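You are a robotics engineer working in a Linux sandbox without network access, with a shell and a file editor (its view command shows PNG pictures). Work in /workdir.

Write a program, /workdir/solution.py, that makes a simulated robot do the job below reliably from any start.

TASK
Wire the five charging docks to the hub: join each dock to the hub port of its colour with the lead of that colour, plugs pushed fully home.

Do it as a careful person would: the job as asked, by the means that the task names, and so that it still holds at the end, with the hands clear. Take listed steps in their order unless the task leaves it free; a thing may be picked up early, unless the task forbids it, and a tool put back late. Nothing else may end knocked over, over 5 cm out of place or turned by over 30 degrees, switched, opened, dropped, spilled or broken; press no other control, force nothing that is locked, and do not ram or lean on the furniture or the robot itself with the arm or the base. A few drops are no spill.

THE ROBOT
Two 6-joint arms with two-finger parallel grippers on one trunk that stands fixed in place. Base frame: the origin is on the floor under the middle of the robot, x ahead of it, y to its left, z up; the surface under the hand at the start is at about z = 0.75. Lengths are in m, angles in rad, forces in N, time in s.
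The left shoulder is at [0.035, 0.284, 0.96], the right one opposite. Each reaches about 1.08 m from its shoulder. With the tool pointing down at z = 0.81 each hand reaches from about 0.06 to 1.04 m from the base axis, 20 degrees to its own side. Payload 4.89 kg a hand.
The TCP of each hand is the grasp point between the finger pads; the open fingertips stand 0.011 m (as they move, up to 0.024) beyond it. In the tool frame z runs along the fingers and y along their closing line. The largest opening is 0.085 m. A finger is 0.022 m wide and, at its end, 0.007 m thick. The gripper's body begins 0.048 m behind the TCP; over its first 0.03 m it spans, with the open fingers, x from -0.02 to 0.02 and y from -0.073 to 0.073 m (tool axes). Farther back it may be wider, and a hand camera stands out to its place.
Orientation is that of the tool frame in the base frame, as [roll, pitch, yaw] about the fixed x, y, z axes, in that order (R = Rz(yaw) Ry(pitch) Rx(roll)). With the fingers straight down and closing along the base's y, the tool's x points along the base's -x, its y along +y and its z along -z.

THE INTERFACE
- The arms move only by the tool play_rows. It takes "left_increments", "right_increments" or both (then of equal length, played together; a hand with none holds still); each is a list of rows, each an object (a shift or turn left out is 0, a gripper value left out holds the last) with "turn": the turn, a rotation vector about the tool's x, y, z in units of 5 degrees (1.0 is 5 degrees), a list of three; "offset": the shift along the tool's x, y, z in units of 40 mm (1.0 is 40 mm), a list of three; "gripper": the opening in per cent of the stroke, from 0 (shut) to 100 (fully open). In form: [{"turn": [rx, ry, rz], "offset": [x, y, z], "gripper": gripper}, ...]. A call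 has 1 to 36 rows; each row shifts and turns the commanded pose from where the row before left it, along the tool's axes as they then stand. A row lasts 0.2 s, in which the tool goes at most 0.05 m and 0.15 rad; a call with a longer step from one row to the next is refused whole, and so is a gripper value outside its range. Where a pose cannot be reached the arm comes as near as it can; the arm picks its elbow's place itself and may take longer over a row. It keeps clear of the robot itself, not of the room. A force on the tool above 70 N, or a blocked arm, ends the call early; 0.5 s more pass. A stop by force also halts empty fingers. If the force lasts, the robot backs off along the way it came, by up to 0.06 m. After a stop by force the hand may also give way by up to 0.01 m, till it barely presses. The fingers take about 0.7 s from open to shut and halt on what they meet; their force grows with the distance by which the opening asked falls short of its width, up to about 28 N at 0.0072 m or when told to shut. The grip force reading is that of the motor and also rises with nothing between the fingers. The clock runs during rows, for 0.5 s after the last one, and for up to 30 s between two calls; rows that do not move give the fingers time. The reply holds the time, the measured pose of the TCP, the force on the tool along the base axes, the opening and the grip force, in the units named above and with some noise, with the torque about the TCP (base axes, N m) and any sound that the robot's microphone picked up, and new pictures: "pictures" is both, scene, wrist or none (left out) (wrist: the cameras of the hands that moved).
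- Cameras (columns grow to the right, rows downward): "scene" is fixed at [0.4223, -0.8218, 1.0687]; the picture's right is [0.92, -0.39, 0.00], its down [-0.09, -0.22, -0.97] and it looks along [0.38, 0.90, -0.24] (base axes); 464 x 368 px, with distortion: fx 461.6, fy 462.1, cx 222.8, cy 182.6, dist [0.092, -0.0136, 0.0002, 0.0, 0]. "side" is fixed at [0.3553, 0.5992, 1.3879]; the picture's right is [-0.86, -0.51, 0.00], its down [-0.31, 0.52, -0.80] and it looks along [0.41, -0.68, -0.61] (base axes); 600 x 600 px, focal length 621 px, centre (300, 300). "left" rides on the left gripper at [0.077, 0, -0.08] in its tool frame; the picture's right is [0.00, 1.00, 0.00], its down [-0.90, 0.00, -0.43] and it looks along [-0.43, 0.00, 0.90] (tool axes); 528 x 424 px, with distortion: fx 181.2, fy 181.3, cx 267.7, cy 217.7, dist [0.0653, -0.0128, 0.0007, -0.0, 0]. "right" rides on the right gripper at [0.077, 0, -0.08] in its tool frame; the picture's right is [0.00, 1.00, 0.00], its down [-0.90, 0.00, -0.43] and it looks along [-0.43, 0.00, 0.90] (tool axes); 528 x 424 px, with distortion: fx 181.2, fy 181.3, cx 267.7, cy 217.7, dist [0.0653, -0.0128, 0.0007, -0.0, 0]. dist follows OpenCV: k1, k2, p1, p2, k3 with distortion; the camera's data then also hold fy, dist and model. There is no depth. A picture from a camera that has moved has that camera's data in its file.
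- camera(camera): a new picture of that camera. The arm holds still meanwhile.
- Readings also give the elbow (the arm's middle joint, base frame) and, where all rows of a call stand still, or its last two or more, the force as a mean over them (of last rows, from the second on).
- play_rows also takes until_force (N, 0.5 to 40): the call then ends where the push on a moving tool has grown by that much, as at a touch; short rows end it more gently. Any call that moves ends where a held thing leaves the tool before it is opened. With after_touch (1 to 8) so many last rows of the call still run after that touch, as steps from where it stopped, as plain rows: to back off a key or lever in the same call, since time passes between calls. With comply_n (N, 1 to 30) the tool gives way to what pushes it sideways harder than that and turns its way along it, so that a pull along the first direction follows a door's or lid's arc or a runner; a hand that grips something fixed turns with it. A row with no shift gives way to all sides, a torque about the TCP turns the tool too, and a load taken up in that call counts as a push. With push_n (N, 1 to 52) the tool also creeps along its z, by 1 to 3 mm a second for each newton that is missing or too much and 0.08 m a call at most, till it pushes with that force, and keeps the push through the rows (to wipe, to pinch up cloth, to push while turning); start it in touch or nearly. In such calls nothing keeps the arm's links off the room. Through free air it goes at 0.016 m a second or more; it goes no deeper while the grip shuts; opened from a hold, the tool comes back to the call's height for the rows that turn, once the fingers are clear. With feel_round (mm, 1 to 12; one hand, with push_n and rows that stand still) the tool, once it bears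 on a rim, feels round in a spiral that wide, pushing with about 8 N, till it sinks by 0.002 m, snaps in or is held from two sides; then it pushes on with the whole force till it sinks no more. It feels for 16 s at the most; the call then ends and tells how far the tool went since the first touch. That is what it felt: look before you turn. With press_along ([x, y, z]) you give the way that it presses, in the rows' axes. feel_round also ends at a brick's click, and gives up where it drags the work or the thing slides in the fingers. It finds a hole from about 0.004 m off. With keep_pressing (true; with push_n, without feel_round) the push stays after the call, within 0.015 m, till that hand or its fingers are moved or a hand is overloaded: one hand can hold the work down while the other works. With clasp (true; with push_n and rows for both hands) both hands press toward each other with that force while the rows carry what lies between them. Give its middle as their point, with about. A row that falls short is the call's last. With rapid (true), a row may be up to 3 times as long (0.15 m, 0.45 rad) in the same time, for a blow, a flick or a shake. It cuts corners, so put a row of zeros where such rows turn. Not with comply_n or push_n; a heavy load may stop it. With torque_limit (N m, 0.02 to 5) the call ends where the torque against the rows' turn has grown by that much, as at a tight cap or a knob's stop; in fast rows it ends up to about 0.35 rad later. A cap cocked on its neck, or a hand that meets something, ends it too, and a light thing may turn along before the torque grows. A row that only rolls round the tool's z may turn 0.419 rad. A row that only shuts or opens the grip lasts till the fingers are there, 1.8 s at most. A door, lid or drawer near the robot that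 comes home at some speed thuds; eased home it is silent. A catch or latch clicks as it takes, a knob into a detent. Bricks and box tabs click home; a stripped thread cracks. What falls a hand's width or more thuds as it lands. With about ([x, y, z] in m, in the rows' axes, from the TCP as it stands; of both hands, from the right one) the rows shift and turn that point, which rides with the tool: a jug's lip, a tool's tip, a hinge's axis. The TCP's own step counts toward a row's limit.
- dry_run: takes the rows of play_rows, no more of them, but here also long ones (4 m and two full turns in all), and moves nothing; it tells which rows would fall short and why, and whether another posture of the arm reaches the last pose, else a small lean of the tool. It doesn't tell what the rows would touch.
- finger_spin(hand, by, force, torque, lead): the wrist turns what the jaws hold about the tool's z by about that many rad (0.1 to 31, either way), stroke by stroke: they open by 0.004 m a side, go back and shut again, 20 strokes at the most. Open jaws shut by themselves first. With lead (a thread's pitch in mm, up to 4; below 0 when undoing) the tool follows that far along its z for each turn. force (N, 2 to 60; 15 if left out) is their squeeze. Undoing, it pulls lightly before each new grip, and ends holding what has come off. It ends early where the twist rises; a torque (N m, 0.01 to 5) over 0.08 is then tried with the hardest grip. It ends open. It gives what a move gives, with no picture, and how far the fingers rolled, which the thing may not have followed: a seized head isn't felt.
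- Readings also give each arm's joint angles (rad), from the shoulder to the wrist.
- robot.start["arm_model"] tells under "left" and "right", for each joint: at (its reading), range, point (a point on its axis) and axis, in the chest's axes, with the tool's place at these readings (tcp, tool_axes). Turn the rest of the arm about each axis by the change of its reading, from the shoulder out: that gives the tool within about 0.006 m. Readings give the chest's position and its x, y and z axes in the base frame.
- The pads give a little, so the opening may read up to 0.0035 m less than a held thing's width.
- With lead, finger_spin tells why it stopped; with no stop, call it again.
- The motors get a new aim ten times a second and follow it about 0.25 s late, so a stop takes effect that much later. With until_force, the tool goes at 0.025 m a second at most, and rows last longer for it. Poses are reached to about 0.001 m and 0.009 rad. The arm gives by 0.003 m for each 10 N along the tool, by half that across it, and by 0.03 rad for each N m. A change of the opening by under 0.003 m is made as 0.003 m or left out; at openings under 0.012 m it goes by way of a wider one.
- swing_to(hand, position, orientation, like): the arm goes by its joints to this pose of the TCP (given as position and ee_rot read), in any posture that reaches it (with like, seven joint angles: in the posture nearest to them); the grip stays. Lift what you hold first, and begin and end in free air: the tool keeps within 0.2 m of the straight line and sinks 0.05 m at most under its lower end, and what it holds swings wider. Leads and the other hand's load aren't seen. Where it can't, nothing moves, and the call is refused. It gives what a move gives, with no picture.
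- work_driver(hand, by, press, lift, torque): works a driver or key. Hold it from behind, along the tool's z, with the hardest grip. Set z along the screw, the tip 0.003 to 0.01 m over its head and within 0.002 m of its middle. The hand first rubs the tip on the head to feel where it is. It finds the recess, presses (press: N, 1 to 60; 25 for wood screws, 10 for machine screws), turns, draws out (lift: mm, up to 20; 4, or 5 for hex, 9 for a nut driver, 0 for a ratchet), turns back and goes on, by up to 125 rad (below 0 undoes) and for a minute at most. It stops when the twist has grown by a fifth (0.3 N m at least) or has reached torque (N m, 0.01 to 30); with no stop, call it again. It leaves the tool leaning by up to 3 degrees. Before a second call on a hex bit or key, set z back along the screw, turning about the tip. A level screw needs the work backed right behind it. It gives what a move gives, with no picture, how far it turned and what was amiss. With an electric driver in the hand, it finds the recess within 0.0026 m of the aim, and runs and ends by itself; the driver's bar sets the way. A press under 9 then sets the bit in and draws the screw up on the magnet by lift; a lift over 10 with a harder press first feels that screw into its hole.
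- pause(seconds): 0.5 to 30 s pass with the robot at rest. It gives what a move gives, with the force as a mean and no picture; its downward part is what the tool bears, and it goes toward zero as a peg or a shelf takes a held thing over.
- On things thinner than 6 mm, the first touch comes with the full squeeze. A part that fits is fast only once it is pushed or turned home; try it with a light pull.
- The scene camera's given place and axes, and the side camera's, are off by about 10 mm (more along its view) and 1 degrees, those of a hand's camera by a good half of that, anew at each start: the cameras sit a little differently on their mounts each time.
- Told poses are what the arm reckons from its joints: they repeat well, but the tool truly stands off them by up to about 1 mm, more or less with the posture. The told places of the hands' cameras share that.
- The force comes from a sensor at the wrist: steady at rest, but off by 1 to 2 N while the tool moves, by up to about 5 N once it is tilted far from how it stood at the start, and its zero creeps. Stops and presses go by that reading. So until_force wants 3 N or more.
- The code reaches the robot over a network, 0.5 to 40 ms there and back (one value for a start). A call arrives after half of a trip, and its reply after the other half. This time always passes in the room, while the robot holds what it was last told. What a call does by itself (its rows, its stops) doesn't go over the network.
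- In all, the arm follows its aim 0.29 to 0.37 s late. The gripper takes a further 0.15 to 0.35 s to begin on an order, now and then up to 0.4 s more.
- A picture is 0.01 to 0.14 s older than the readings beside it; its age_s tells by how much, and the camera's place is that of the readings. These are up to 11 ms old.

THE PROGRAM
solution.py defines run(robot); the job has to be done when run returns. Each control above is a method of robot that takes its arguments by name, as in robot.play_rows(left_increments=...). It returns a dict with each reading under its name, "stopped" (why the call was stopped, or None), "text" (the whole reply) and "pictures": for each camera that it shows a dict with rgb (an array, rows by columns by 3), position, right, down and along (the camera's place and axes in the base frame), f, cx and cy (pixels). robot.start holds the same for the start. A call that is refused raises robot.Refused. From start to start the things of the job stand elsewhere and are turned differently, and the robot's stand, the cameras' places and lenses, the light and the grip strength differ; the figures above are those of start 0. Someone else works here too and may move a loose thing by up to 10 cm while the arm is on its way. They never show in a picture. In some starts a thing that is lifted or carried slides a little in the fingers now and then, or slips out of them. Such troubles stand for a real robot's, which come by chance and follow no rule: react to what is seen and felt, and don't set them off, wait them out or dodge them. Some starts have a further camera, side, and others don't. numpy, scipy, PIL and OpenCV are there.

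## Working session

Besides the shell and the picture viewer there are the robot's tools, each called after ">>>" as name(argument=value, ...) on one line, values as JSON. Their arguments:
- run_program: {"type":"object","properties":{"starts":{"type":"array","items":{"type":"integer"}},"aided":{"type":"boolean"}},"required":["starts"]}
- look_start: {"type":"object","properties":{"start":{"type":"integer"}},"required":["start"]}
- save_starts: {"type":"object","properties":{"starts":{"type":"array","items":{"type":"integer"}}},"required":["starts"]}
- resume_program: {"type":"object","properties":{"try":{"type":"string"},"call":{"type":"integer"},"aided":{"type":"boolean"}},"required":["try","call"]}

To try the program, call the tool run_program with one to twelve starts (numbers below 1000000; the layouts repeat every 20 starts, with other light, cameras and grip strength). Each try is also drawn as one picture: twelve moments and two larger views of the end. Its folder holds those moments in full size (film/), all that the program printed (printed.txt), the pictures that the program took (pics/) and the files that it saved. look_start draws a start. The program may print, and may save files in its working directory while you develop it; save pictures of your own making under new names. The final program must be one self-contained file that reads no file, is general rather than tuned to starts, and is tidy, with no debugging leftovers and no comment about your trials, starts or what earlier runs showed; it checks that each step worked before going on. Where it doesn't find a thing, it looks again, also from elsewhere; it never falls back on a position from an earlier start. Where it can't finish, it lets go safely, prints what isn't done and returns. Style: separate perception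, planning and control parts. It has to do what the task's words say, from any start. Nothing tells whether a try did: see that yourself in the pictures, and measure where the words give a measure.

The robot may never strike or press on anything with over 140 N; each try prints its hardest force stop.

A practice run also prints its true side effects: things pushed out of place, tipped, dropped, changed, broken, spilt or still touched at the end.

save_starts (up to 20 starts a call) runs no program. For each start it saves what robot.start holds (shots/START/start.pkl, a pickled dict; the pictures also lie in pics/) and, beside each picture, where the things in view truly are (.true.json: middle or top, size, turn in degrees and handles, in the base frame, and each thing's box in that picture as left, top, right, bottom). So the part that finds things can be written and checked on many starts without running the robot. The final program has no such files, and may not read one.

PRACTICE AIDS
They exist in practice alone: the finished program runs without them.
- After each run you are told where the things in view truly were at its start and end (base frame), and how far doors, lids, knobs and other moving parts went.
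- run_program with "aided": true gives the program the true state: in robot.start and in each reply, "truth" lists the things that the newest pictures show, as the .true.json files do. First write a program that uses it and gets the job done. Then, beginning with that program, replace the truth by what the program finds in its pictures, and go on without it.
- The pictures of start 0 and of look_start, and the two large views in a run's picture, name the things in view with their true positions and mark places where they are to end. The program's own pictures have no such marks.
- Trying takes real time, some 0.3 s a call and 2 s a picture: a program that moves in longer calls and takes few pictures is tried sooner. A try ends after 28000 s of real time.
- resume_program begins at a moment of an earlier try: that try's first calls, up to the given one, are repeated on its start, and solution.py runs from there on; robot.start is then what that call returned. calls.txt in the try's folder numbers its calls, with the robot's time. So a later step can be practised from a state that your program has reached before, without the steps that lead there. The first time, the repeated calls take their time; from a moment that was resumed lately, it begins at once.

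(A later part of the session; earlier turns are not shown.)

```bash
cd /workdir; ls; ls runs | tail -30; cat build.sh; cat src/a_head.py; cat src/b_perception.py
```

```text
__pycache__
base.py
build.sh
core.py
dbgtr.py
lay.py
mont.py
per0.py
pics
rl.py
runs
shots
solution.py
src
start0
surv.py
t1.py
t2.py
t3.py
t4.py
t5.py
tr.py
tr2.py
v
002_start0
003_start0
003_start13
003_start2
003_start8
004_start0
005_start0
006_start0
006_start1
007_start1
007_start11
007_start14
007_start16
007_start2
007_start4
007_start5
007_start9
#!/bin/bash
cd /workdir; cat src/a_head.py src/b_perception.py src/c_planning.py src/d_control.py > core.py
cp core.py solution.py; [ "$1" = final ] || cat src/z_dev.py >> solution.py
python3 -m py_compile solution.py
"""Wires five charging docks to a hub with the leads of their colours.

Perception: the hand cameras find the ports (which also calibrates the camera
mounts), the plugs and the cords.  Planning: picks the next plug, the hand, the
way in between the cords and, where one hand cannot reach both plug and port,
a place to hand the plug over.  Control: moves the arms and checks each step.
"""
from dataclasses import dataclass
from itertools import combinations, islice, permutations

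import cv2
import numpy as np
from scipy import ndimage
from scipy.optimize import least_squares
from scipy.spatial.transform import Rotation

HANDS = ("left", "right")
SIDE = {"left": 1.0, "right": -1.0}
HUES = {"red": (-25, 11), "orange": (11, 38), "yellow": (38, 75),
        "green": (90, 175), "blue": (195, 255)}
COLOURS = tuple(HUES)
KINDS = ("wide", "small")              # wide plugs go to the hub, small ones to the docks

# The parts.  A plug's frame sits in the front face of its body, x pointing out of the tip.
BODY_LENGTH, BODY_HEIGHT, BODY_ROUNDING = 0.0257, 0.0082, 0.0015
BODY_WIDTH = {"wide": 0.0165, "small": 0.0130}
TIP_LENGTH = {"wide": 0.009, "small": 0.007}
SLEEVE_END, SLEEVE_RADII, CORD_RADIUS = 0.035, (0.0043, 0.00275), 0.0022
LEAD_LENGTH = 0.485                    # from the front of one body to that of the other
SLOT_HEIGHT, PLATE_HALF, HOUSING_HEIGHT = 0.038, 0.017, 0.062
ROUGH_TABLE_HEIGHT = 0.75

# The gripper.
STROKE, FINGER_REACH, FINGER_HALF_WIDTH, FINGER_THICKNESS = 0.085, 0.0236, 0.011, 0.007
FINGERS_DOWN = np.diag([-1.0, 1.0, -1.0])


def turn(yaw=0.0, pitch=0.0, roll=0.0):
    return Rotation.from_euler("xyz", [roll, pitch, yaw]).as_matrix()


def pointing(heading):
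    """Axes with x along a heading and y level."""
    return turn(np.arctan2(heading[1], heading[0]), -np.arctan2(heading[2], np.hypot(*heading[:2])))


def grid(*axes):
    """All combinations of the given values, one per row."""
    return np.stack(np.meshgrid(*axes, indexing="ij"), -1).reshape(-1, len(axes))


class Pose:
    """A rigid frame: origin p and axes R (as columns)."""

    def __init__(self, p, R=np.eye(3)):
        self.p, self.R = np.array(p, float), np.array(R, float)

    def __matmul__(self, other):
        return Pose(self.apply(other.p), self.R @ other.R)

    def inverse(self):
        return Pose(-self.R.T @ self.p, self.R.T)

    def apply(self, points):
        return np.asarray(points) @ self.R.T + self.p

    def local(self, points):
        return (np.asarray(points) - self.p) @ self.R

    def slid(self, x=0.0, y=0.0, z=0.0):
        """Shifted along its own axes."""
        return Pose(self.apply([x, y, z]), self.R)

    def shifted(self, shift):
        return Pose(self.p + shift, self.R)

    def raised(self, height):
        return self.shifted([0.0, 0.0, height])

    @property
    def yaw(self):
        return float(np.arctan2(self.R[1, 0], self.R[0, 0]))

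    @property
    def pitch(self):
        return float(-np.arcsin(np.clip(self.R[2, 0], -1, 1)))

    @property
    def roll(self):
        return float(np.arctan2(self.R[2, 1], self.R[2, 2]))


# ======================================================================================
# Perception
# ======================================================================================

class View:
    """One picture of a hand camera: its geometry and its pixels sorted by colour."""

    def __init__(self, picture, mount, fingers_wide):
        self.fingers_wide = fingers_wide
        axes = np.column_stack([picture["right"], picture["down"], picture["along"]])
        self.told = Pose(picture["position"], Rotation.from_matrix(axes).as_matrix())
        self.focal = np.array([picture["f"], picture.get("fy", picture["f"])])
        self.centre = np.array([picture["cx"], picture["cy"]])
        self.distortion = np.array(picture.get("dist", np.zeros(5)), float)
        self.set_mount(mount)

        rgb = picture["rgb"].astype(np.float32)
        sample = rgb[::4, ::4].reshape(-1, 3)
        top = sample.max(axis=1)
        greys = sample[(top > 45) & (top < 235) & (np.ptp(sample, axis=1) < 0.35 * top)]
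        if len(greys):
            rgb /= np.median(greys / greys.mean(axis=1, keepdims=True), axis=0)
        self.value, self.chroma = rgb.max(axis=2), np.ptp(rgb, axis=2)
        hue, saturation, value = cv2.split(
            cv2.cvtColor(cv2.GaussianBlur(rgb, (0, 0), 0.6), cv2.COLOR_RGB2HSV))
        self.hue = np.where(hue > 300, hue - 360, hue)
        vivid = (saturation > 0.40) & (saturation * value > 28)
        self.labels = np.zeros(hue.shape, np.uint8)
        for number, (low, high) in enumerate(HUES.values(), 1):
            self.labels[vivid & (self.hue >= low) & (self.hue < high)] = number
        self.tint = np.clip((saturation * value / np.clip(value, 60, 110) - 0.12) / 0.22, 0, 1)
        self._covers, self._ridges = {}, {}

    def set_mount(self, mount):
        """Applies the camera's offset from its told place (shift and turn, own axes)."""
        self.pose = self.told @ Pose(mount[:3], Rotation.from_rotvec(mount[3:]).as_matrix())

    def mask(self, colour):
        return self.labels == COLOURS.index(colour) + 1

    def cover(self, colour):
        """How much of each pixel a thing of this colour covers, from 0 to 1."""
        if colour not in self._covers:
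            low, high = HUES[colour]
            chroma = self.chroma * ((self.hue >= low - 3) & (self.hue < high + 3))
            inside = cv2.GaussianBlur(chroma * self.mask(colour), (0, 0), 0.8)
            full = np.maximum(cv2.dilate(inside, np.ones((5, 5))), 42)
            self._covers[colour] = np.clip((chroma / full - 0.2) / 0.6, 0, 1)
        return self._covers[colour]

    def ridges(self, colour):
        """Two maps: of the middles of things of this colour (hidden ones count a little), and of their bulk."""
        if colour not in self._ridges:
            low, high = HUES[colour]
            own = self.tint * ((self.hue >= low) & (self.hue < high))
            others = ((self.labels > 0) & (own == 0)).astype(np.float32)
            bulk = cv2.GaussianBlur(own, (0, 0), 3.0)
            self._ridges[colour] = cv2.GaussianBlur(0.75 * own + 0.35 * others, (0, 0), 1.1) + 0.4 * bulk, bulk
        return self._ridges[colour]

    def project(self, points):
        q = self.pose.local(points)
        depth = np.maximum(q[..., 2], 1e-3)
        x, y = q[..., 0] / depth, q[..., 1] / depth
        r2 = np.minimum(x * x + y * y, 4.5)
        k1, k2, p1, p2, k3 = self.distortion
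        k = 1 + r2 * (k1 + r2 * (k2 + r2 * k3))
        return np.stack([x * k + 2 * p1 * x * y + p2 * (r2 + 2 * x * x),
                         y * k + p1 * (r2 + 2 * y * y) + 2 * p2 * x * y], -1) * self.focal + self.centre

    def hit(self, pixel, origin, normal):
        """Where the ray through a pixel meets a plane."""
        matrix = np.array([[self.focal[0], 0, self.centre[0]], [0, self.focal[1], self.centre[1]], [0, 0, 1]])
        x, y = cv2.undistortPoints(np.array([[pixel]], float), matrix, self.distortion).ravel()
        ray = self.pose.R @ [x, y, 1.0]
        return self.pose.p + ray * ((origin - self.pose.p) @ normal) / (ray @ normal)

    def scale(self, point):
        """Pixels per metre at a point."""
        step = self.pose.R[:, 0] * 1e-3
        return 1e3 * np.linalg.norm(self.project(point + step) - self.project(point))

    def in_frame(self, pixels):
        rows, columns = self.labels.shape
        return ((pixels[..., 0] >= 1) & (pixels[..., 0] < columns - 2)
                & (pixels[..., 1] >= 1) & (pixels[..., 1] < rows - 2))

    def unhidden(self, pixels):
        """Whether pixels lie in the frame and clear of the hand's own fingers."""
        x, y = np.moveaxis((pixels - self.centre) / self.focal, -1, 0)
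        between = self.fingers_wide & (np.abs(x) < 0.22) & (y < 0.65)
        return self.in_frame(pixels) & ((y < np.clip(0.55 * np.abs(x) - 0.2, 0.12, 0.5)) | between)

    @staticmethod
    def sample(image, pixels):
        columns = np.clip(np.rint(pixels[..., 0]), 0, image.shape[1] - 1).astype(int)
        rows = np.clip(np.rint(pixels[..., 1]), 0, image.shape[0] - 1).astype(int)
        return image[rows, columns]


# ---- ports ---------------------------------------------------------------------------

@dataclass
class Sighting:
    """A port's slot in one picture."""
    view: View
    key: tuple          # colour and kind of plug that it takes
    pixel: np.ndarray


def find_slots(view):
    """Finds coloured plates with a dark slot; they are the hub's if what surrounds them is dark."""
    sightings = []
    for colour in COLOURS:
        blobs, _ = ndimage.label(view.mask(colour))
        for number, box in enumerate(ndimage.find_objects(blobs), 1):
            if any(s.start < 1 or s.stop >= n for s, n in zip(box, blobs.shape)):
                continue
            box = tuple(slice(max(s.start - 5, 0), s.stop + 5) for s in box)
            blob = blobs[box] == number
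            plate = ndimage.binary_fill_holes(blob)
            if plate.sum() < 110 or blob.sum() < 0.72 * plate.sum():
                continue
            outline = np.argwhere(plate).astype(np.int32)
            if plate.sum() < 0.88 * cv2.contourArea(cv2.convexHull(outline)):
                continue
            fading = 1 - view.chroma[box] / np.median(view.chroma[box][blob])
            spots, count = ndimage.label((fading > 0.4) & ndimage.binary_erosion(plate, iterations=2))
            if not count:
                continue
            spot = spots == 1 + np.argmax(np.bincount(spots.ravel())[1:])
            bright = np.median(view.value[box][blob])
            if spot.sum() < 5 or view.value[box][spot].min() > 0.8 * bright:
                continue
            near = ndimage.binary_dilation(spot, iterations=2) & plate
            middle = np.array(ndimage.center_of_mass(np.clip((fading - 0.15) / 0.6, 0, 1) * near))
            if np.linalg.norm(middle - outline.mean(axis=0)) > 0.14 * np.sqrt(plate.sum()):
                continue
            around = ndimage.binary_dilation(plate, iterations=3) & ~ndimage.binary_dilation(plate)
            grey = (view.value[box] - view.chroma[box])[around]
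            kind = "small" if np.median(grey) > 0.5 * bright else "wide"
            sightings.append(Sighting(view, (colour, kind), middle[::-1] + [box[1].start, box[0].start]))
    return sightings


def row_frame(points):
    """The frame of the row of ports: on the table under their line, x into the faces."""
    points = np.array(points)
    across = np.linalg.svd(points[:, :2] - points[:, :2].mean(axis=0))[2][0]
    across = across * np.sign(across[1])
    return Pose(points.mean(axis=0) - [0, 0, SLOT_HEIGHT], turn(yaw=np.arctan2(-across[0], across[1])))


def find_row(views):
    """The row's rough frame and its ports' rough places from distant views, or None."""
    level = np.array([0, 0, ROUGH_TABLE_HEIGHT + SLOT_HEIGHT])
    points = np.array([s.view.hit(s.pixel, level, np.array([0, 0, 1.0]))
                       for view in views for s in find_slots(view)]).reshape(-1, 3)
    best = points[:0]
    for a in points:
        for b in points[np.linalg.norm(points - a, axis=1) > 0.15]:
            on_line = points[np.abs(row_frame([a, b]).local(points)[:, 0]) < 0.02]
            best = max(best, on_line, key=len)
    return (row_frame(best), best) if len(best) >= 5 else None


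def calibrate(sightings, row):
    """Solves for one camera's mount and the ports' places together; None if they do not agree."""
    guesses = {}
    for s in sightings:
        point = s.view.hit(s.pixel, row.p, row.R[:, 0])
        if abs(row.local(point)[2] - SLOT_HEIGHT) < 0.035:
            guesses.setdefault(s.key, []).append((s, point))
    keys, used, start = list(guesses), [], []
    for key in keys:
        middle = sorted((point for _, point in guesses[key]), key=lambda p: p[1])[len(guesses[key]) // 2]
        used += [s for s, point in guesses[key] if np.linalg.norm(point - middle) < 0.04]
        start.append(middle)
    if len(keys) < 3 or len(used) < 14:
        return None
    views = {s.view for s in used}

    def residuals(x):
        for view in views:
            view.set_mount(x[:6])
        points = x[6:].reshape(-1, 3)
        off_line = row_frame(points).local(points)[:, [0, 2]] - [0, SLOT_HEIGHT]
        return np.concatenate([s.view.project(points[keys.index(s.key)]) - s.pixel for s in used]
                              + [off_line.ravel() * 400, x[:6] * 20])

    fit = least_squares(residuals, np.concatenate([np.zeros(6)] + start),
                        loss="soft_l1", f_scale=0.3, x_scale=0.01)
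    errors = np.linalg.norm(residuals(fit.x)[:2 * len(used)].reshape(-1, 2), axis=1)
    if np.median(errors) > 0.6:
        return None
    agreeing = [s.key for s, error in zip(used, errors) if error < 1.0]
    ports = {key: point for key, point in zip(keys, fit.x[6:].reshape(-1, 3)) if agreeing.count(key) >= 2}
    return fit.x[:6], ports


# ---- plugs ---------------------------------------------------------------------------

@dataclass
class Plug:
    colour: str
    kind: str
    pose: Pose
    width: float
    misfit: float       # root mean square difference between the model's outline and the pictures
    in_port: bool = False

    @property
    def key(self):
        return self.colour, self.kind

    @property
    def middle(self):
        return self.pose.apply([-BODY_LENGTH / 2, 0, 0])


BOX_CORNERS = grid([-1.0, 1.0], [-1.0, 1.0], [-1.0, 1.0])
GOOD_FIT = 0.21


def body_corners(pose, width):
    """The corners of the box that, grown by the rounding, is the plug's body."""
    half = np.array([BODY_LENGTH, width, BODY_HEIGHT]) / 2 - BODY_ROUNDING
    return pose.apply(BOX_CORNERS * half - [BODY_LENGTH / 2, 0, 0])


def outside_hull(corners, pixels):
    """How far pixels lie outside the convex hull of some picture points."""
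    hull = corners[cv2.convexHull(corners.astype(np.float32), returnPoints=False)[:, 0]]
    edges = np.roll(hull, -1, axis=0) - hull
    normals = edges[:, ::-1] * [1, -1] / (np.linalg.norm(edges, axis=1, keepdims=True) + 1e-9)
    return (pixels @ normals.T - (hull * normals).sum(axis=1)).max(axis=1)


def outside_plug(view, pose, width, scale, pixels):
    """How far pixels lie outside the outline of a plug's body, sleeve and first piece of cord."""
    axis = np.outer([-BODY_LENGTH, -SLEEVE_END, -SLEEVE_END - 0.015], [1, 0, 0])
< truncated lines 380-404 >
...idth, doubt, usable=View.unhidden, table=None, rounds=(6, 3)):
    """Fits the plug's model to pictures and returns its pose, width and misfit.

    doubt tells how far the given values may be off: x, y, z of the body's middle, roll, pitch,
    yaw (all in the plug's axes) and the width.  With table, the body rests at that height.
    """
    doubt = np.array(doubt, float)
    unit = np.minimum(doubt, [1e-3, 1e-3, 1e-3, 0.05, 0.05, 0.05, 1e-3])
    middle = pose.slid(x=-BODY_LENGTH / 2)

    def decode(x):
        change = x * unit
        moved = middle @ Pose(change[:3], Rotation.from_rotvec(change[3:6]).as_matrix())
        return moved.slid(x=BODY_LENGTH / 2), width + change[6]

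    def differences(x, patches, softness):
        trial, trial_width = decode(x)
        return np.concatenate([
            np.clip(0.5 - outside_plug(view, trial, trial_width, scale, pixels) / softness, 0, 1) - cover
            for view, scale, pixels, cover in patches])

    def residuals(x, patches, softness):
        priors = list(0.6 * x * unit / doubt)
        if table is not None:
            lowest = body_corners(*decode(x))[:, 2].min() - BODY_ROUNDING
            priors.append((lowest - table + 0.0002) / 0.0003)
        return np.concatenate([differences(x, patches, softness), priors])

    x = np.zeros(7)
    for margin in rounds:
        patches = [pixels_on_plug(view, colour, *decode(x), margin, usable) for view in views]
        patches = [patch for patch in patches if len(patch[2]) > 60]
        if not patches:
            return pose, width, np.inf
        softness = max(1.6, margin * 0.55)
        x = least_squares(residuals, x, args=(patches, softness), max_nfev=12, xtol=1e-2, ftol=1e-3).x
    return *decode(x), float(np.sqrt(np.mean(differences(x, patches, softness) ** 2)))


def body_ends(view, colour, pose, width):
    """The picture rows of the front and the rear edge of a plug that is held between the fingers."""
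    chroma = view.chroma * (view.tint > 0) * (view.hue >= HUES[colour][0] - 5) * (view.hue < HUES[colour][1] + 5)
    middle = view.project(pose.apply([-BODY_LENGTH / 2, 0, 0]))
    half = view.scale(pose.apply([-BODY_LENGTH, 0, 0])) * (width / 2 - 0.0008)
    steps, ends = np.arange(0, 30, 0.1), []
    for way, columns in ((1, [-2, 0, 2]), (-1, [-half, half])):
        rows, across = np.meshgrid(middle[1] + way * steps, middle[0] + np.array(columns))
        profile = ndimage.map_coordinates(chroma, [rows, across], order=1).mean(axis=0)
        before = ndimage.maximum_filter1d(profile, 41, origin=20, mode="nearest")
        edge = np.argmax(profile < 0.5 * before)
        ends.append(middle[1] + way * steps[edge])
    return np.array(ends)


def fit_seated_plug(views, key, port):
    """How far a plug stands out of its port, or None if there is no plug in it."""
    plate = port.apply(np.insert(grid([-1, 1], [-1, 1]) * PLATE_HALF, 0, 0, axis=1))

    def off_plate(view, pixels):
        return view.unhidden(pixels) & (outside_hull(view.project(plate), pixels) > 2)

    pose, _, misfit = fit_plug(views, key[0], port.slid(x=-0.001), BODY_WIDTH[key[1]],
                               (0.005, 0.001, 0.0002, 0.01, 0.01, 0.01, 1e-5), off_plate)
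    gap = -port.local(pose.p)[0]
    return gap if misfit < 0.28 and -0.003 < gap < TIP_LENGTH[key[1]] else None


# ---- leads ---------------------------------------------------------------------------

SPACING = 0.005         # of the points along a traced cord
PLUG_BULK = 0.15        # by so much a plug's body stands out in the map of bulk
EITHER_WIDTH = 0.0148   # between the widths of the two kinds of plug


def plug_axis(pose):
    """Points from the front of a plug's body to the end of its sleeve."""
    return pose.apply(np.outer(np.arange(0, -SLEEVE_END, -SPACING), [1, 0, 0]))


def find_cord(view, colour, pose):
    """How far beside a pose, along its y, a piece of cord runs in a picture; None if there is none."""
    offsets = np.arange(-0.008, 0.0081, 0.0005)
    pixels = view.project(pose.apply(grid(np.linspace(-0.008, 0.008, 9), offsets, [0])))
    ridge = ndimage.map_coordinates(view.ridges(colour)[0], pixels.T[::-1], order=1).reshape(9, -1).mean(axis=0)
    top = ridge > 0.9 * ridge.max()
    return float(offsets[top].mean()) if ridge.max() > 0.6 and not (top[0] or top[-1]) else None


@dataclass
class Lead:
    """A lead's centre line from the front of its wide plug to the front of its small one."""
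    colour: str
    points: np.ndarray
    plugs: dict         # by kind; None for an end that was not seen

    def from_end(self, kind):
        return self.points if kind == "wide" else self.points[::-1]

    @property
    def anchored(self):
        """The kinds of its plugs that are in their ports."""
        return [kind for kind, plug in self.plugs.items() if plug is not None and plug.in_port]

    @property
    def whole(self):
        return None not in self.plugs.values() and len(self.points) * SPACING > LEAD_LENGTH - 0.025


@dataclass
class Crossing:
    lower: str          # colours
    upper: str
    point: np.ndarray


class Bench:
    """The table in front of the ports as several views show it: the leads and how they cross."""

    # The ways a cord may go on: a swing and a bend for each step, both sideways and upward.
    FAN = np.radians(grid(*[np.arange(-2, 3) * angle for angle in (8, 7, 6, 6)]))

    def __init__(self, views, row, ports):
        self.views, self.row, self.ports = views, row, ports
        self.occupied = {key for key, port in ports.items() if self._support(key[0], plug_axis(port)[3:]).min() > 0.5}
        leads = (self._find_lead(colour) for colour in COLOURS)
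        self.leads = {lead.colour: lead for lead in leads if lead is not None}
        self.crossings = [crossing for a, b in combinations(self.leads.values(), 2)
                          for crossing in self._cross(a, b)]

    def _support(self, colour, points, layer=0):
        """How well the views agree that there is something of this colour at these points."""
        total, weight = np.zeros((2, *points.shape[:-1]))
        probes = points.reshape(-1, 3)[::23]
        for view in self.views:
            if view.unhidden(view.project(probes)).any():
                pixels = view.project(points)
                visible = view.unhidden(pixels)
                total += visible * np.log1p(ndimage.map_coordinates(
                    view.ridges(colour)[layer], [pixels[..., 1], pixels[..., 0]], order=1, mode="nearest") / 0.15)
                weight += visible
        lone_trust = 0.9 * (np.abs(points[..., 2] - self.row.p[2] + 0.005) < 0.02)     # one view tells no height
        return 0.15 * np.expm1(total / np.maximum(weight, 1)) * np.where(weight > 1, 1.0, lone_trust)

    def _follow(self, colour, points, heading):
        """Carries a traced line on, looking 3 cm ahead at each step, until the cord ends."""
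        points, ahead = list(points), np.arange(6)
        yaws, rises = (self.FAN[:, [i]] + self.FAN[:, [i + 2]] * ahead for i in (0, 1))
        fan = np.stack([np.cos(yaws) * np.cos(rises), np.sin(yaws) * np.cos(rises), np.sin(rises)], -1)
        stiffness = self.FAN ** 2 @ [0.2, 0.3, 0.4, 0.6]
        for _ in range(round(LEAD_LENGTH / SPACING) + 4):
            steps = fan @ pointing(heading).T
            arcs = points[-1] + SPACING * np.cumsum(steps, axis=1)
            support = self._support(colour, arcs)
            height = np.abs(arcs[..., 2] - self.row.p[2] - CORD_RADIUS).mean(axis=1)
            best = np.argmax(np.average(support, axis=1, weights=9 - ahead) - stiffness - 0.6 * height)
            if np.sort(support[best])[-2] < 0.42 or self.row.local(arcs[best, 0])[0] > 0.004:
                break
            points.append(arcs[best, 0])
            heading = steps[best, :2].sum(axis=0)
            if len(points) > 14 and np.dot(heading, points[-5] - points[-9]) < 0:
                break                       # sharper than a cord bends: the line has turned round in a plug
        return np.array(points)

    def _seeds(self, colour):
        """Points with headings at which the views agree on a straight piece of cord, best first."""
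        headings = np.array([turn(yaw)[:, 0] for yaw in np.radians(np.arange(0, 180, 6))])
        lines = np.arange(-0.03, 0.031, 0.0075)[:, None] * headings[:, None]
        for height in (0.003, 0.012, 0.024):
            cells = self.row.apply(grid(np.arange(-0.32, -0.04, 0.002), np.arange(-0.6, 0.6, 0.002), [height]))
            cells = cells[np.argsort(-self._support(colour, cells))[:1500:5]]
            scores = self._support(colour, cells[:, None, None] + lines).min(axis=-1)
            while scores.max() > 0.5:
                cell, way = np.unravel_index(scores.argmax(), scores.shape)
                yield cells[cell], headings[way]
                scores[np.linalg.norm(cells - cells[cell], axis=1) < 0.08] = 0

    def _traces(self, colour):
        """Lines along a lead, traced from its ports and then from seeds on the table."""
        for kind in KINDS:
            port = self.ports[colour, kind]
            if (colour, kind) in self.occupied:
                yield self._follow(colour, plug_axis(port), -port.R[:, 0])
        for point, heading in islice(self._seeds(colour), 4):
            yield self._follow(colour, self._follow(colour, [point], heading)[::-1], -heading)

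    def _trim(self, colour, points):
        """Cuts a traced line down to the lead; tells how bulky its two ends are, as plugs should be."""
        bulk = self._support(colour, points, layer=1)
        bulk = ndimage.uniform_filter1d(bulk - np.median(bulk), 5, mode="constant")
        full, count = round(LEAD_LENGTH / SPACING), len(points)
        if count >= full - 3:
            spans = [(first, first + length) for length in range(full - 3, full + 3)
                     for first in range(count - length + 1)]
            first, last = max(spans, key=lambda span: bulk[span[0] + 2] + bulk[span[1] - 3])
        else:
            reach = min(20, count // 3)
            first = max(np.argmax(bulk[:reach + 1]) - 2, 0) if bulk[:reach + 1].max() > PLUG_BULK else 0
            last = count - max(np.argmax(bulk[:-reach - 2:-1]) - 2, 0) * (bulk[-reach - 1:].max() > PLUG_BULK)
        return points[first:last], bulk[[min(first + 2, count - 1), max(last - 3, 0)]]

    def _fit(self, colour, pose):
        """Fits a plug in the nearest views, lying flat or else on its side."""
        views = [view for view in self.views if view.unhidden(view.project(pose.p))]
        views = sorted(views, key=lambda view: np.linalg.norm(view.pose.p - pose.p))[:4]
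        doubt = 0.02, 0.02, 0.004, 0.25, 0.2, 0.5, 0.002
        fits = [fit_plug(views, colour, pose, EITHER_WIDTH, doubt)]
        if fits[0][2] > 0.13 or fits[0][1] < 0.012:
            upright = pose.raised(0.003) @ Pose([0, 0, 0], turn(roll=np.pi / 2))
            fits.append(fit_plug(views, colour, upright, EITHER_WIDTH, doubt))
        fitted, width, misfit = min(fits, key=lambda fit: fit[2])
        if misfit > GOOD_FIT or not 0.0115 < width < 0.0185:
            return Plug(colour, None, pose, EITHER_WIDTH, np.inf)
        return Plug(colour, None, fitted, width, misfit)

    def _plug_at(self, colour, points):
        """The plug at the start of a line, its kind still open unless it is in one of its ports."""
        for kind in KINDS:
            port = self.ports[colour, kind]
            near = 0.03 if (colour, kind) in self.occupied else 0.011
            if np.linalg.norm(points[:7] - port.slid(x=-0.018).p, axis=1).min() < near:
                return Plug(colour, kind, port, BODY_WIDTH[kind], 0.0, in_port=True)
        heading = points[3] - points[9]
        pose = Pose(points[5], turn(np.arctan2(heading[1], heading[0]))).slid(x=BODY_LENGTH)
        pose.p[2] = max(points[2:6, 2].mean(), self.row.p[2] + BODY_HEIGHT / 2)
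        return self._fit(colour, pose)

    def _joined(self, traces):
        """The traced lines and, after each, what it makes when joined to an earlier one across a gap."""
        earlier = []
        for line in traces:
            if len(line) < 12:
                continue
            yield line
            for a, b in ((a, b) for other in earlier for a in (other, other[::-1]) for b in (line, line[::-1])):
                gap = b[2] - a[-3]
                span = np.linalg.norm(gap)
                if span < 0.1 and gap @ (a[-3] - a[-7]) > 0 and gap @ (b[6] - b[2]) > 0:
                    yield np.vstack([a[:-3], np.linspace(a[-3], b[2], round(span / SPACING) + 1), b[3:]])
            earlier.append(line)

    def _find_lead(self, colour):
        found = []
        for points in self._joined(self._traces(colour)):
            points, bulks = self._trim(colour, points)
            missing = max(LEAD_LENGTH - 0.02 - len(points) * SPACING, 0)
            if len(points) > 14:
                found.append((missing + 0.3 * np.maximum(PLUG_BULK - bulks, 0).sum(), missing, points, bulks))
                if found[-1][0] < 0.01:
                    break
        if not found:
            return None
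        _, missing, points, bulks = min(found, key=lambda trace: trace[0])
        plugs = [self._plug_at(colour, line) if not missing or bulk > PLUG_BULK else None
                 for line, bulk in zip((points, points[::-1]), bulks)]
        wideness = [0.0 if plug is None else (plug.width - EITHER_WIDTH) * (1 + 10 * plug.in_port) for plug in plugs]
        if wideness[0] < wideness[1]:
            points, plugs = points[::-1], plugs[::-1]
        for plug, kind in zip(plugs, KINDS):
            if plug is not None:
                plug.kind = kind
        return Lead(colour, points, dict(zip(KINDS, plugs)))

    def _hidden_by(self, points, colour):
        """In how many pixels the views show another colour along a piece of a cord."""
        fine = ndimage.zoom(points, (5, 1), order=1)
        pixels = [view.project(fine) for view in self.views]
        return sum(np.sum(view.unhidden(p) & view.sample(view.mask(colour), p)) for view, p in zip(self.views, pixels))

    def _cross(self, a, b):
        """The places where two leads lie on each other; the one that is hidden there is the lower."""
        gaps = np.linalg.norm(a.points[:, None, :2] - b.points[None, :, :2], axis=-1)
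        patches, _ = ndimage.label(gaps < 0.0045, np.ones((3, 3)))
        for rows, columns in ndimage.find_objects(patches):
            on_a, on_b = (lead.points[max(span.start - 3, 0):span.stop + 3] for lead, span in ((a, rows), (b, columns)))
            rise = a.points[rows, 2].mean() - b.points[columns, 2].mean()
            hidden = self._hidden_by(on_a, b.colour), self._hidden_by(on_b, a.colour)
            a_on_top = rise / 0.012 + (hidden[1] - hidden[0]) / (sum(hidden) + 2) > 0
            yield Crossing(*((b.colour, a.colour) if a_on_top else (a.colour, b.colour)), a.points[rows].mean(axis=0))
```

```bash
cd /workdir; cat src/c_planning.py; cat src/z_dev.py
```

```text
# ======================================================================================
# Planning
# ======================================================================================

TILTS = np.radians([0, 5, 10, 15])     # leaning the fingers forward adds reach
GRIP_BACK = 0.015                      # the pads' middle lies this far behind the body's front
TABLE_GAP = 0.0007                     # between the fingertips and the table
CARRY_HEIGHT = 0.064                   # of a carried plug above the table
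STAGE_BACK = 0.075                     # from the ports, where a held plug is looked at


def level(pose):
    return Pose(pose.p, turn(pose.yaw))


def tool_at(pose, tilt):
    """The tool's pose for gripping a level plug, the fingertips flush with its underside."""
    axes = turn(pitch=-tilt) @ FINGERS_DOWN
    fingertips = [-GRIP_BACK, 0, TABLE_GAP - BODY_HEIGHT / 2 + FINGER_HALF_WIDTH * np.sin(tilt)]
    return pose @ Pose(fingertips - axes[:, 2] * FINGER_REACH, axes)


def on_table(pose, table):
    """A plug's level pose as it would lie on the table, unless it hangs well above it."""
    height = pose.apply([-GRIP_BACK, 0, 0])[2]
    height = table + BODY_HEIGHT / 2 if height < table + 0.012 else height - 0.003
    return Pose([*pose.p[:2], height], turn(pose.yaw))


class Reach:
    """What one arm can reach without stretching its elbow straight."""

    def __init__(self, start, hand):
        model = start["arm_model"][hand]
        points, axes = np.array(model["point"]), np.array(model["axis"])
        self.side = SIDE[hand]
        self.shoulder = np.array([*points[0, :2], points[1, 2]]) + start["chest position"]
        self.length = (np.linalg.norm(np.cross(points[3] - points[1], axes[1]))
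                       + np.linalg.norm(np.cross(points[4] - points[3], axes[3])))
        self.sideways = abs((points[5] - points[0]) @ axes[1])
        self.wrist = abs((points[6] - points[5]) @ axes[5])
        self.tool = abs((model["tcp"] - points[5]) @ axes[6])

    def covers(self, tool, margin=0.018):
        wrist = tool.p - tool.R[:, 2] * self.tool - self.shoulder
        heading = np.arctan2(wrist[1], wrist[0]) + self.side * np.arcsin(
            min(1.0, self.sideways / np.hypot(*wrist[:2])))
        outward, across = turn(heading).T[:2]
        link = np.cross(tool.R[:, 2], across)
        wrist = wrist - link / np.linalg.norm(link) * self.wrist
        return np.hypot(wrist @ outward, wrist[2]) < self.length - margin

    def nearest(self, tool):
        """The pose itself, or one drawn toward the arm's foot until it is in reach."""
        inward = (self.shoulder - tool.p) * [1, 1, 0]
        while not self.covers(tool):
            tool = tool.shifted(0.005 * inward / np.linalg.norm(inward))
        return tool


def tool_in_row(row, x, y, z, yaw=0.0, tilt=0.0, roll=0.0):
    return row @ Pose([x, y, z], turn(roll=roll) @ turn(yaw, -tilt) @ FINGERS_DOWN)


def calibration_poses(row, first, last):
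    """Close looks at the ports between two places along the row, with the hand turned every way."""
    looks = ((0.0, 0.060, 0.085, 0.0, 0.35, 0.0), (0.1, 0.060, 0.090, 0.6, 0.10, 0.0),
             (0.15, 0.045, 0.075, 0.0, 0.0, 0.0), (0.2, 0.050, 0.080, 0.0, 0.55, 0.0),
             (0.3, 0.060, 0.090, -0.6, 0.10, 0.0), (0.4, 0.060, 0.100, 0.0, -0.25, 0.0),
             (0.5, 0.060, 0.095, 0.0, 0.20, 0.4), (0.6, 0.060, 0.095, 0.0, 0.20, -0.4),
             (0.7, 0.045, 0.075, 0.0, 0.0, 0.0), (0.8, 0.060, 0.090, 0.6, 0.30, 0.0),
             (0.9, 0.060, 0.090, -0.6, 0.30, 0.0), (1.0, 0.045, 0.075, 0.0, 0.0, 0.0),
             (1.0, 0.050, 0.080, 0.0, 0.55, 0.0))
    return [tool_in_row(row, -back, first + share * (last - first), height, *angles)
            for share, back, height, *angles in looks]


def survey_poses(row, variant):
    """Pairs of places from which both hands together see the table in front of the ports."""
    dx, dy = ((0.0, 0.0), (-0.03, 0.05), (0.01, -0.05))[variant % 3]
    looks = ((0.07, -0.41, -0.10, 0.09), (0.21, -0.28, -0.14, 0.21), (0.35, -0.13, -0.065, 0.0),
             (0.31, -0.19, -0.23, 0.0), (0.07, -0.42, -0.25, 0.0))
    return [{"left": tool_in_row(row, x + dx, left + dy, 0.16, tilt=tilt),
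             "right": tool_in_row(row, x + dx, right + dy, 0.16, tilt=tilt)}
            for left, right, x, tilt in looks]


@dataclass
class Grasp:
    hand: str
    tilt: float
    entry: float            # the fingers come down this far ahead of the grip and slide to it
    opening: float          # of the fingers as they come down
    back_out: bool          # a cord over the plug's nose has to be left behind before lifting
    cost: float


@dataclass
class Job:
    plug: Plug
    grasp: Grasp
    spot: Pose = None       # where to lay the plug down again; without one it goes into its port


class Planner:
    """Chooses the next job from the state of the bench."""

    def __init__(self, bench, plugs, ports, reach):
        self.bench, self.plugs, self.ports, self.reach = bench, plugs, ports, reach
        self.row = bench.row
        self.foreign = {colour: np.any([layer for other, layer in bench.cords.items() if other != colour], axis=0)
                        for colour in COLOURS}

    def _partner(self, plug):
        return next((other for other in self.plugs if other.colour == plug.colour and other is not plug), None)

    def _partner_port(self, plug):
        return self.ports[plug.colour, KINDS[1 - KINDS.index(plug.kind)]]

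    def _clears_housings(self, tool, opening):
        outline = ((0.011, 0.008, FINGER_REACH), (0.011, 0.012, -0.008), (0.0195, 0.012, -0.016),
                   (0.0135, 0.030, -0.020), (0.020, 0.040, -0.040), (0.040, 0.040, -0.065))
        points = self.row.local(tool.apply([[sx * x, sy * (opening / 2 + y), z]
                                            for x, y, z in outline for sx in (-1, 1) for sy in (-1, 1)]))
        return bool(np.all((points[:, 0] < -0.002) | (points[:, 2] > HOUSING_HEIGHT)))

    def _in_the_way(self, plug, pose, entry, opening):
        """The share of the fingers' footprint that cords take up."""
        half = opening / 2 + FINGER_THICKNESS
        local = grid(np.linspace(-1, 1, 12) * FINGER_HALF_WIDTH + entry - GRIP_BACK,
                     np.linspace(-half, half, 19), [0])
        points = pose.apply(local)
        own_reach = np.where(np.abs(local[:, 0] + 0.011) < 0.028, BODY_WIDTH[plug.kind] / 2 + 0.007, opening / 2)
        own = self.bench.lookup(self.bench.cords[plug.colour], points) & (np.abs(local[:, 1]) > own_reach)
        return float(np.mean(own | self.bench.lookup(self.foreign[plug.colour], points)))

    def grasp(self, plug, hand, tilt):
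        """The cheapest way for this hand to get its fingers beside the plug, or None."""
        pose, width = on_table(plug.pose, self.row.p[2]), BODY_WIDTH[plug.kind]
        if abs(pose.yaw) > 2.6:
            return None
        entries = [(0.0, width + 0.009, 0.0), (0.0, width + 0.005, 0.3)]
        for entry in np.arange(0.006, 0.061, 0.006):
            for signed in (entry, -entry):
                beyond = signed > 0.038 or signed < -0.026
                entries.append((signed, 0.013 if beyond else width + 0.005, 1.0 + 25 * entry))
        nose = pose.apply(grid(np.arange(-0.006, 0.013, 0.002), [-0.006, 0, 0.006], [0]))
        covered = bool(self.bench.lookup(self.foreign[plug.colour], nose).any())
        options = []
        for entry, opening, cost in entries:
            tools = [tool_at(pose.slid(x=x), tilt) for x in (0.0, entry)]
            if all(self.reach[hand].covers(tool.raised(height)) and self._clears_housings(tool, width + 0.009)
                   for tool in tools for height in (0.0, CARRY_HEIGHT)):
                taken = self._in_the_way(plug, pose, entry, opening)
                cost += (1.0 + 30 * taken) * (taken > 0) + 0.5 * covered + 2 * tilt
                options.append(Grasp(hand, tilt, entry, opening, covered or entry < 0, cost))
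        return min(options, key=lambda option: option.cost, default=None)

    def _carriers(self, key):
        """The hands and tilts that can push a plug into this port."""
        port = self.ports[key]
        poses = port.slid(x=0.005), port.slid(x=-0.012, z=CARRY_HEIGHT - SLOT_HEIGHT)
        return [(hand, tilt) for tilt in TILTS for hand in HANDS
                if all(self.reach[hand].covers(tool_at(pose, tilt)) for pose in poses)]

    def free_spot(self, plug, hand, tilt):
        """A clear place where this hand can lay the plug and one that reaches its port can take it."""
        port, partner = self.ports[plug.key], self._partner(plug)
        anchor = self._partner_port(plug).p if partner is None else partner.pose.p
        room = ndimage.distance_transform_edt(~self.foreign[plug.colour]) * Bench.CELL
        footprint = grid(np.arange(-0.03, 0.011, 0.008), [-0.012, 0, 0.012], [0])
        carriers = self._carriers(plug.key)
        spots = []
        for x, y, yaw in grid(np.arange(-0.19, -0.045, 0.015), np.arange(-0.45, 0.45, 0.012), [-0.35, 0, 0.35]):
            spot = self.row @ Pose([x, y, BODY_HEIGHT / 2], turn(yaw))
            span = np.linalg.norm(spot.p - anchor)
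            if span < 0.06 or (partner is None and span > 0.8 * CORD_LENGTH):
                continue
            clearance = self.bench.lookup(room, spot.apply(footprint)).min()
            way = np.linalg.norm(spot.p - plug.pose.p) + np.linalg.norm(spot.p - port.p)
            lean = np.clip(self.row.local(spot.p)[1] - self.row.local(anchor)[1], -0.3, 0.3)
            spots.append((way + 12 * max(0.0, 0.025 - clearance) + 0.08 * abs(yaw - lean), spot))
        for _, spot in sorted(spots, key=lambda pair: pair[0]):
            above = spot.raised(CARRY_HEIGHT)
            if self.reach[hand].covers(tool_at(above, tilt)) and any(
                    self.reach[taker].covers(tool_at(above, lean), margin=0.05) for taker, lean in carriers):
                return spot
        return None

    def _order_cost(self, plug):
        """Prefers to finish a lead, not to cross its two ends, and not to lay it over loose plugs."""
        partner = self._partner(plug)
        if partner is None:
            return -1.5
        here, there, goal, far = (self.row.local(pose.p)[1] for pose in (
            plug.pose, partner.pose, self.ports[plug.key], self._partner_port(plug)))
        crosses = (goal - there) * (goal - far) < 0.02 * abs(goal - far)
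        half = abs(goal - far) / 2
        depth = np.sqrt(max(2 * (CORD_LENGTH / np.pi) ** 2 - half ** 2, 0.0))
        angles = np.linspace(0, np.pi, 40)
        arc = np.column_stack([-SLEEVE_END - depth * np.sin(angles), (goal + far) / 2 + half * np.cos(angles)])
        gaps = [np.linalg.norm(arc - self.row.local(other.middle)[:2], axis=1).min()
                for other in self.plugs if other.colour != plug.colour]
        return 3.0 * crosses + 0.7 * sum(np.exp(-(gap / 0.03) ** 2) for gap in gaps) + abs(goal - here)

    def choose(self, setbacks):
        """The best job, or None; setbacks counts the failed attempts for each plug."""
        options = []
        for plug in self.plugs:
            carriers = self._carriers(plug.key)
            for hand in HANDS:
                for tilt in TILTS:
                    grasp = self.grasp(plug, hand, tilt)
                    if grasp is not None:
                        direct = (hand, tilt) in carriers
                        cost = self._order_cost(plug) + grasp.cost + 1.5 * setbacks[plug.key]
                        options.append((cost + (0.0 if direct else 0.9), direct, plug, grasp))
        for _, direct, plug, grasp in sorted(options, key=lambda option: option[0]):
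            if direct:
                return Job(plug, grasp)
            if not any(other[1] and other[2] is plug and other[3].cost < grasp.cost + 2 for other in options):
                spot = self.free_spot(plug, grasp.hand, grasp.tilt)
                if spot is not None:
                    return Job(plug, grasp, spot)
        return None




# ---- development wrapper (not part of the final program) ----
import pickle, time, functools, traceback, builtins
np.set_printoptions(precision=1, suppress=True, linewidth=200)
_LOG = open("log.txt", "w"); _T = {}; _N = [0]; _clock = [0.0]
def dbg(*a):
    builtins.print("[%d %.0f]" % (_N[0], _clock[0]), *a, file=_LOG, flush=True)
def print(*a):
    dbg("PRINT", *a)
    if str(a[0]).startswith(("Done", "Not done")): builtins.print(*a)
def _pp(p): return "(%.1f %.1f %.1f | y%.1f p%.1f r%.1f)" % (*(p.p * 1e3), *np.degrees([p.yaw, p.pitch, p.roll]))
def _tr(key):
    t = _T.get("%s %s plug" % (key[1], key[0]))
    if not t: return "T?"
    y = np.radians(t["yaw"] + 90); c = np.array(t["centre"]) + np.array([np.cos(y), np.sin(y), 0]) * (0.013 if key[1] == "wide" else 0.014)
    return "T(%.0f %.0f %.0f | y%.0f t%.0f h%.0f)" % (*(c * 1e3), t["yaw"] + 90, t["tilt"], 1e3 * np.diff(t["foot_top_z"])[0])
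class _Spy:
    def __init__(s, robot):
        s.r = robot; s.start = robot.start; s.Refused = robot.Refused; s.f = open("calls.pkl", "wb"); s._save("start", {}, robot.start)
    def _save(s, name, kw, rep):
        for t in rep.get("truth", []) or []: _T[t["name"]] = t
        d = dict(rep); d["pictures"] = {k: {**v, "rgb": cv2.imencode(".png", v["rgb"], [16, 1])[1]} for k, v in (rep.get("pictures") or {}).items()}
        pickle.dump((name, kw, d), s.f); s.f.flush()
    def __getattr__(s, name):
        def call(**kw):
            rep = getattr(s.r, name)(**kw); _N[0] += 1; _clock[0] = rep.get("clock", _clock[0]); s._save(name, kw, rep)
            if rep.get("stopped"): dbg("STOP", rep["stopped"][:110], [rep.get(h + "_ft_force") for h in HANDS])
            if rep.get("heard"): dbg("HEARD", rep["heard"])
            return rep
        return call
def _wrap(cls, name, after=None, before=None):
    f = getattr(cls, name) if cls else globals()[name]
    @functools.wraps(f)
    def g(*a, **k):
        if before: before(*a, **k)
        r = f(*a, **k)
        if after: after(r, *a, **k)
        return r
    setattr(cls, name, g) if cls else globals().__setitem__(name, g)
_fit = [0]
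_wrap(None, "fit_plug", lambda r, *a, **k: _fit.__setitem__(0, r[2]))
_wrap(None, "calibrate", lambda r, S, row: dbg("calib", len(S), None if r is None else (r[0] * 1e3, len(r[1]), np.mean(list(r[1].values()), 0)[[0, 2]] * 1e3)))
_wrap(Bench, "find_plugs", lambda r, b, c, kinds: [dbg("   see", p.kind, p.colour, _pp(p.pose), "w%.1f f%.2f" % (p.width * 1e3, p.misfit), _tr(p.key)) for p in r] + [dbg("MISSING", c, kinds, len(r), [_tr((c, k)) for k in kinds]) for _ in range(len(r) < len(kinds))])
_wrap(Wiring, "do", before=lambda s, j: dbg("JOB", j.plug.kind, j.plug.colour, _pp(j.plug.pose), j.grasp.hand, "tilt%.0f entry%.0f open%.0f back%d cost%.1f" % (np.degrees(j.grasp.tilt), j.grasp.entry * 1e3, j.grasp.opening * 1e3, j.grasp.back_out, j.grasp.cost), "->", _pp(j.spot) if j.spot is not None else "port"))
_wrap(Wiring, "locate", lambda r, s, h, p, *a: dbg("  locate", _pp(r), "f%.2f" % _fit[0], _tr(p.key), "w%.1f" % (1e3 * s.arms.opening(h))))
_wrap(Wiring, "check_hold", lambda r, s, h, p, held, *a: dbg("  hold", _pp(s.arms.pose(h) @ r), "was", _pp(s.arms.pose(h) @ held), "f%.2f" % _fit[0], _tr(p.key)))
_F = []
_wrap(Arms, "move", lambda r, s, t, **k: _F.append((s.pose(list(t)[0]).p[0] * 1e3, s.force(list(t)[0]), s.heard("snap"))))
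_wrap(Wiring, "push", lambda r, s, h, *a: dbg("  push", r[0], "gap%.1f" % (r[1] * 1e3), " ".join("%.1f:%.0f%s" % (x, -f[0], "*" * n) for x, f, n in _F), "lat", _F[-1][1][1:]), lambda *a: _F.clear())
_wrap(None, "fit_seated_plug", lambda r, v, key, port: dbg("  seat", key, None if r is None else round(r * 1e3, 1), "f%.2f" % _fit[0], _tr(key)))
_run = run
def run(robot):
    t = time.time()
    try: _run(_Spy(robot))
    except Exception: dbg(traceback.format_exc()); raise
    dbg("real", round(time.time() - t), "cpu", round(time.process_time()))
```

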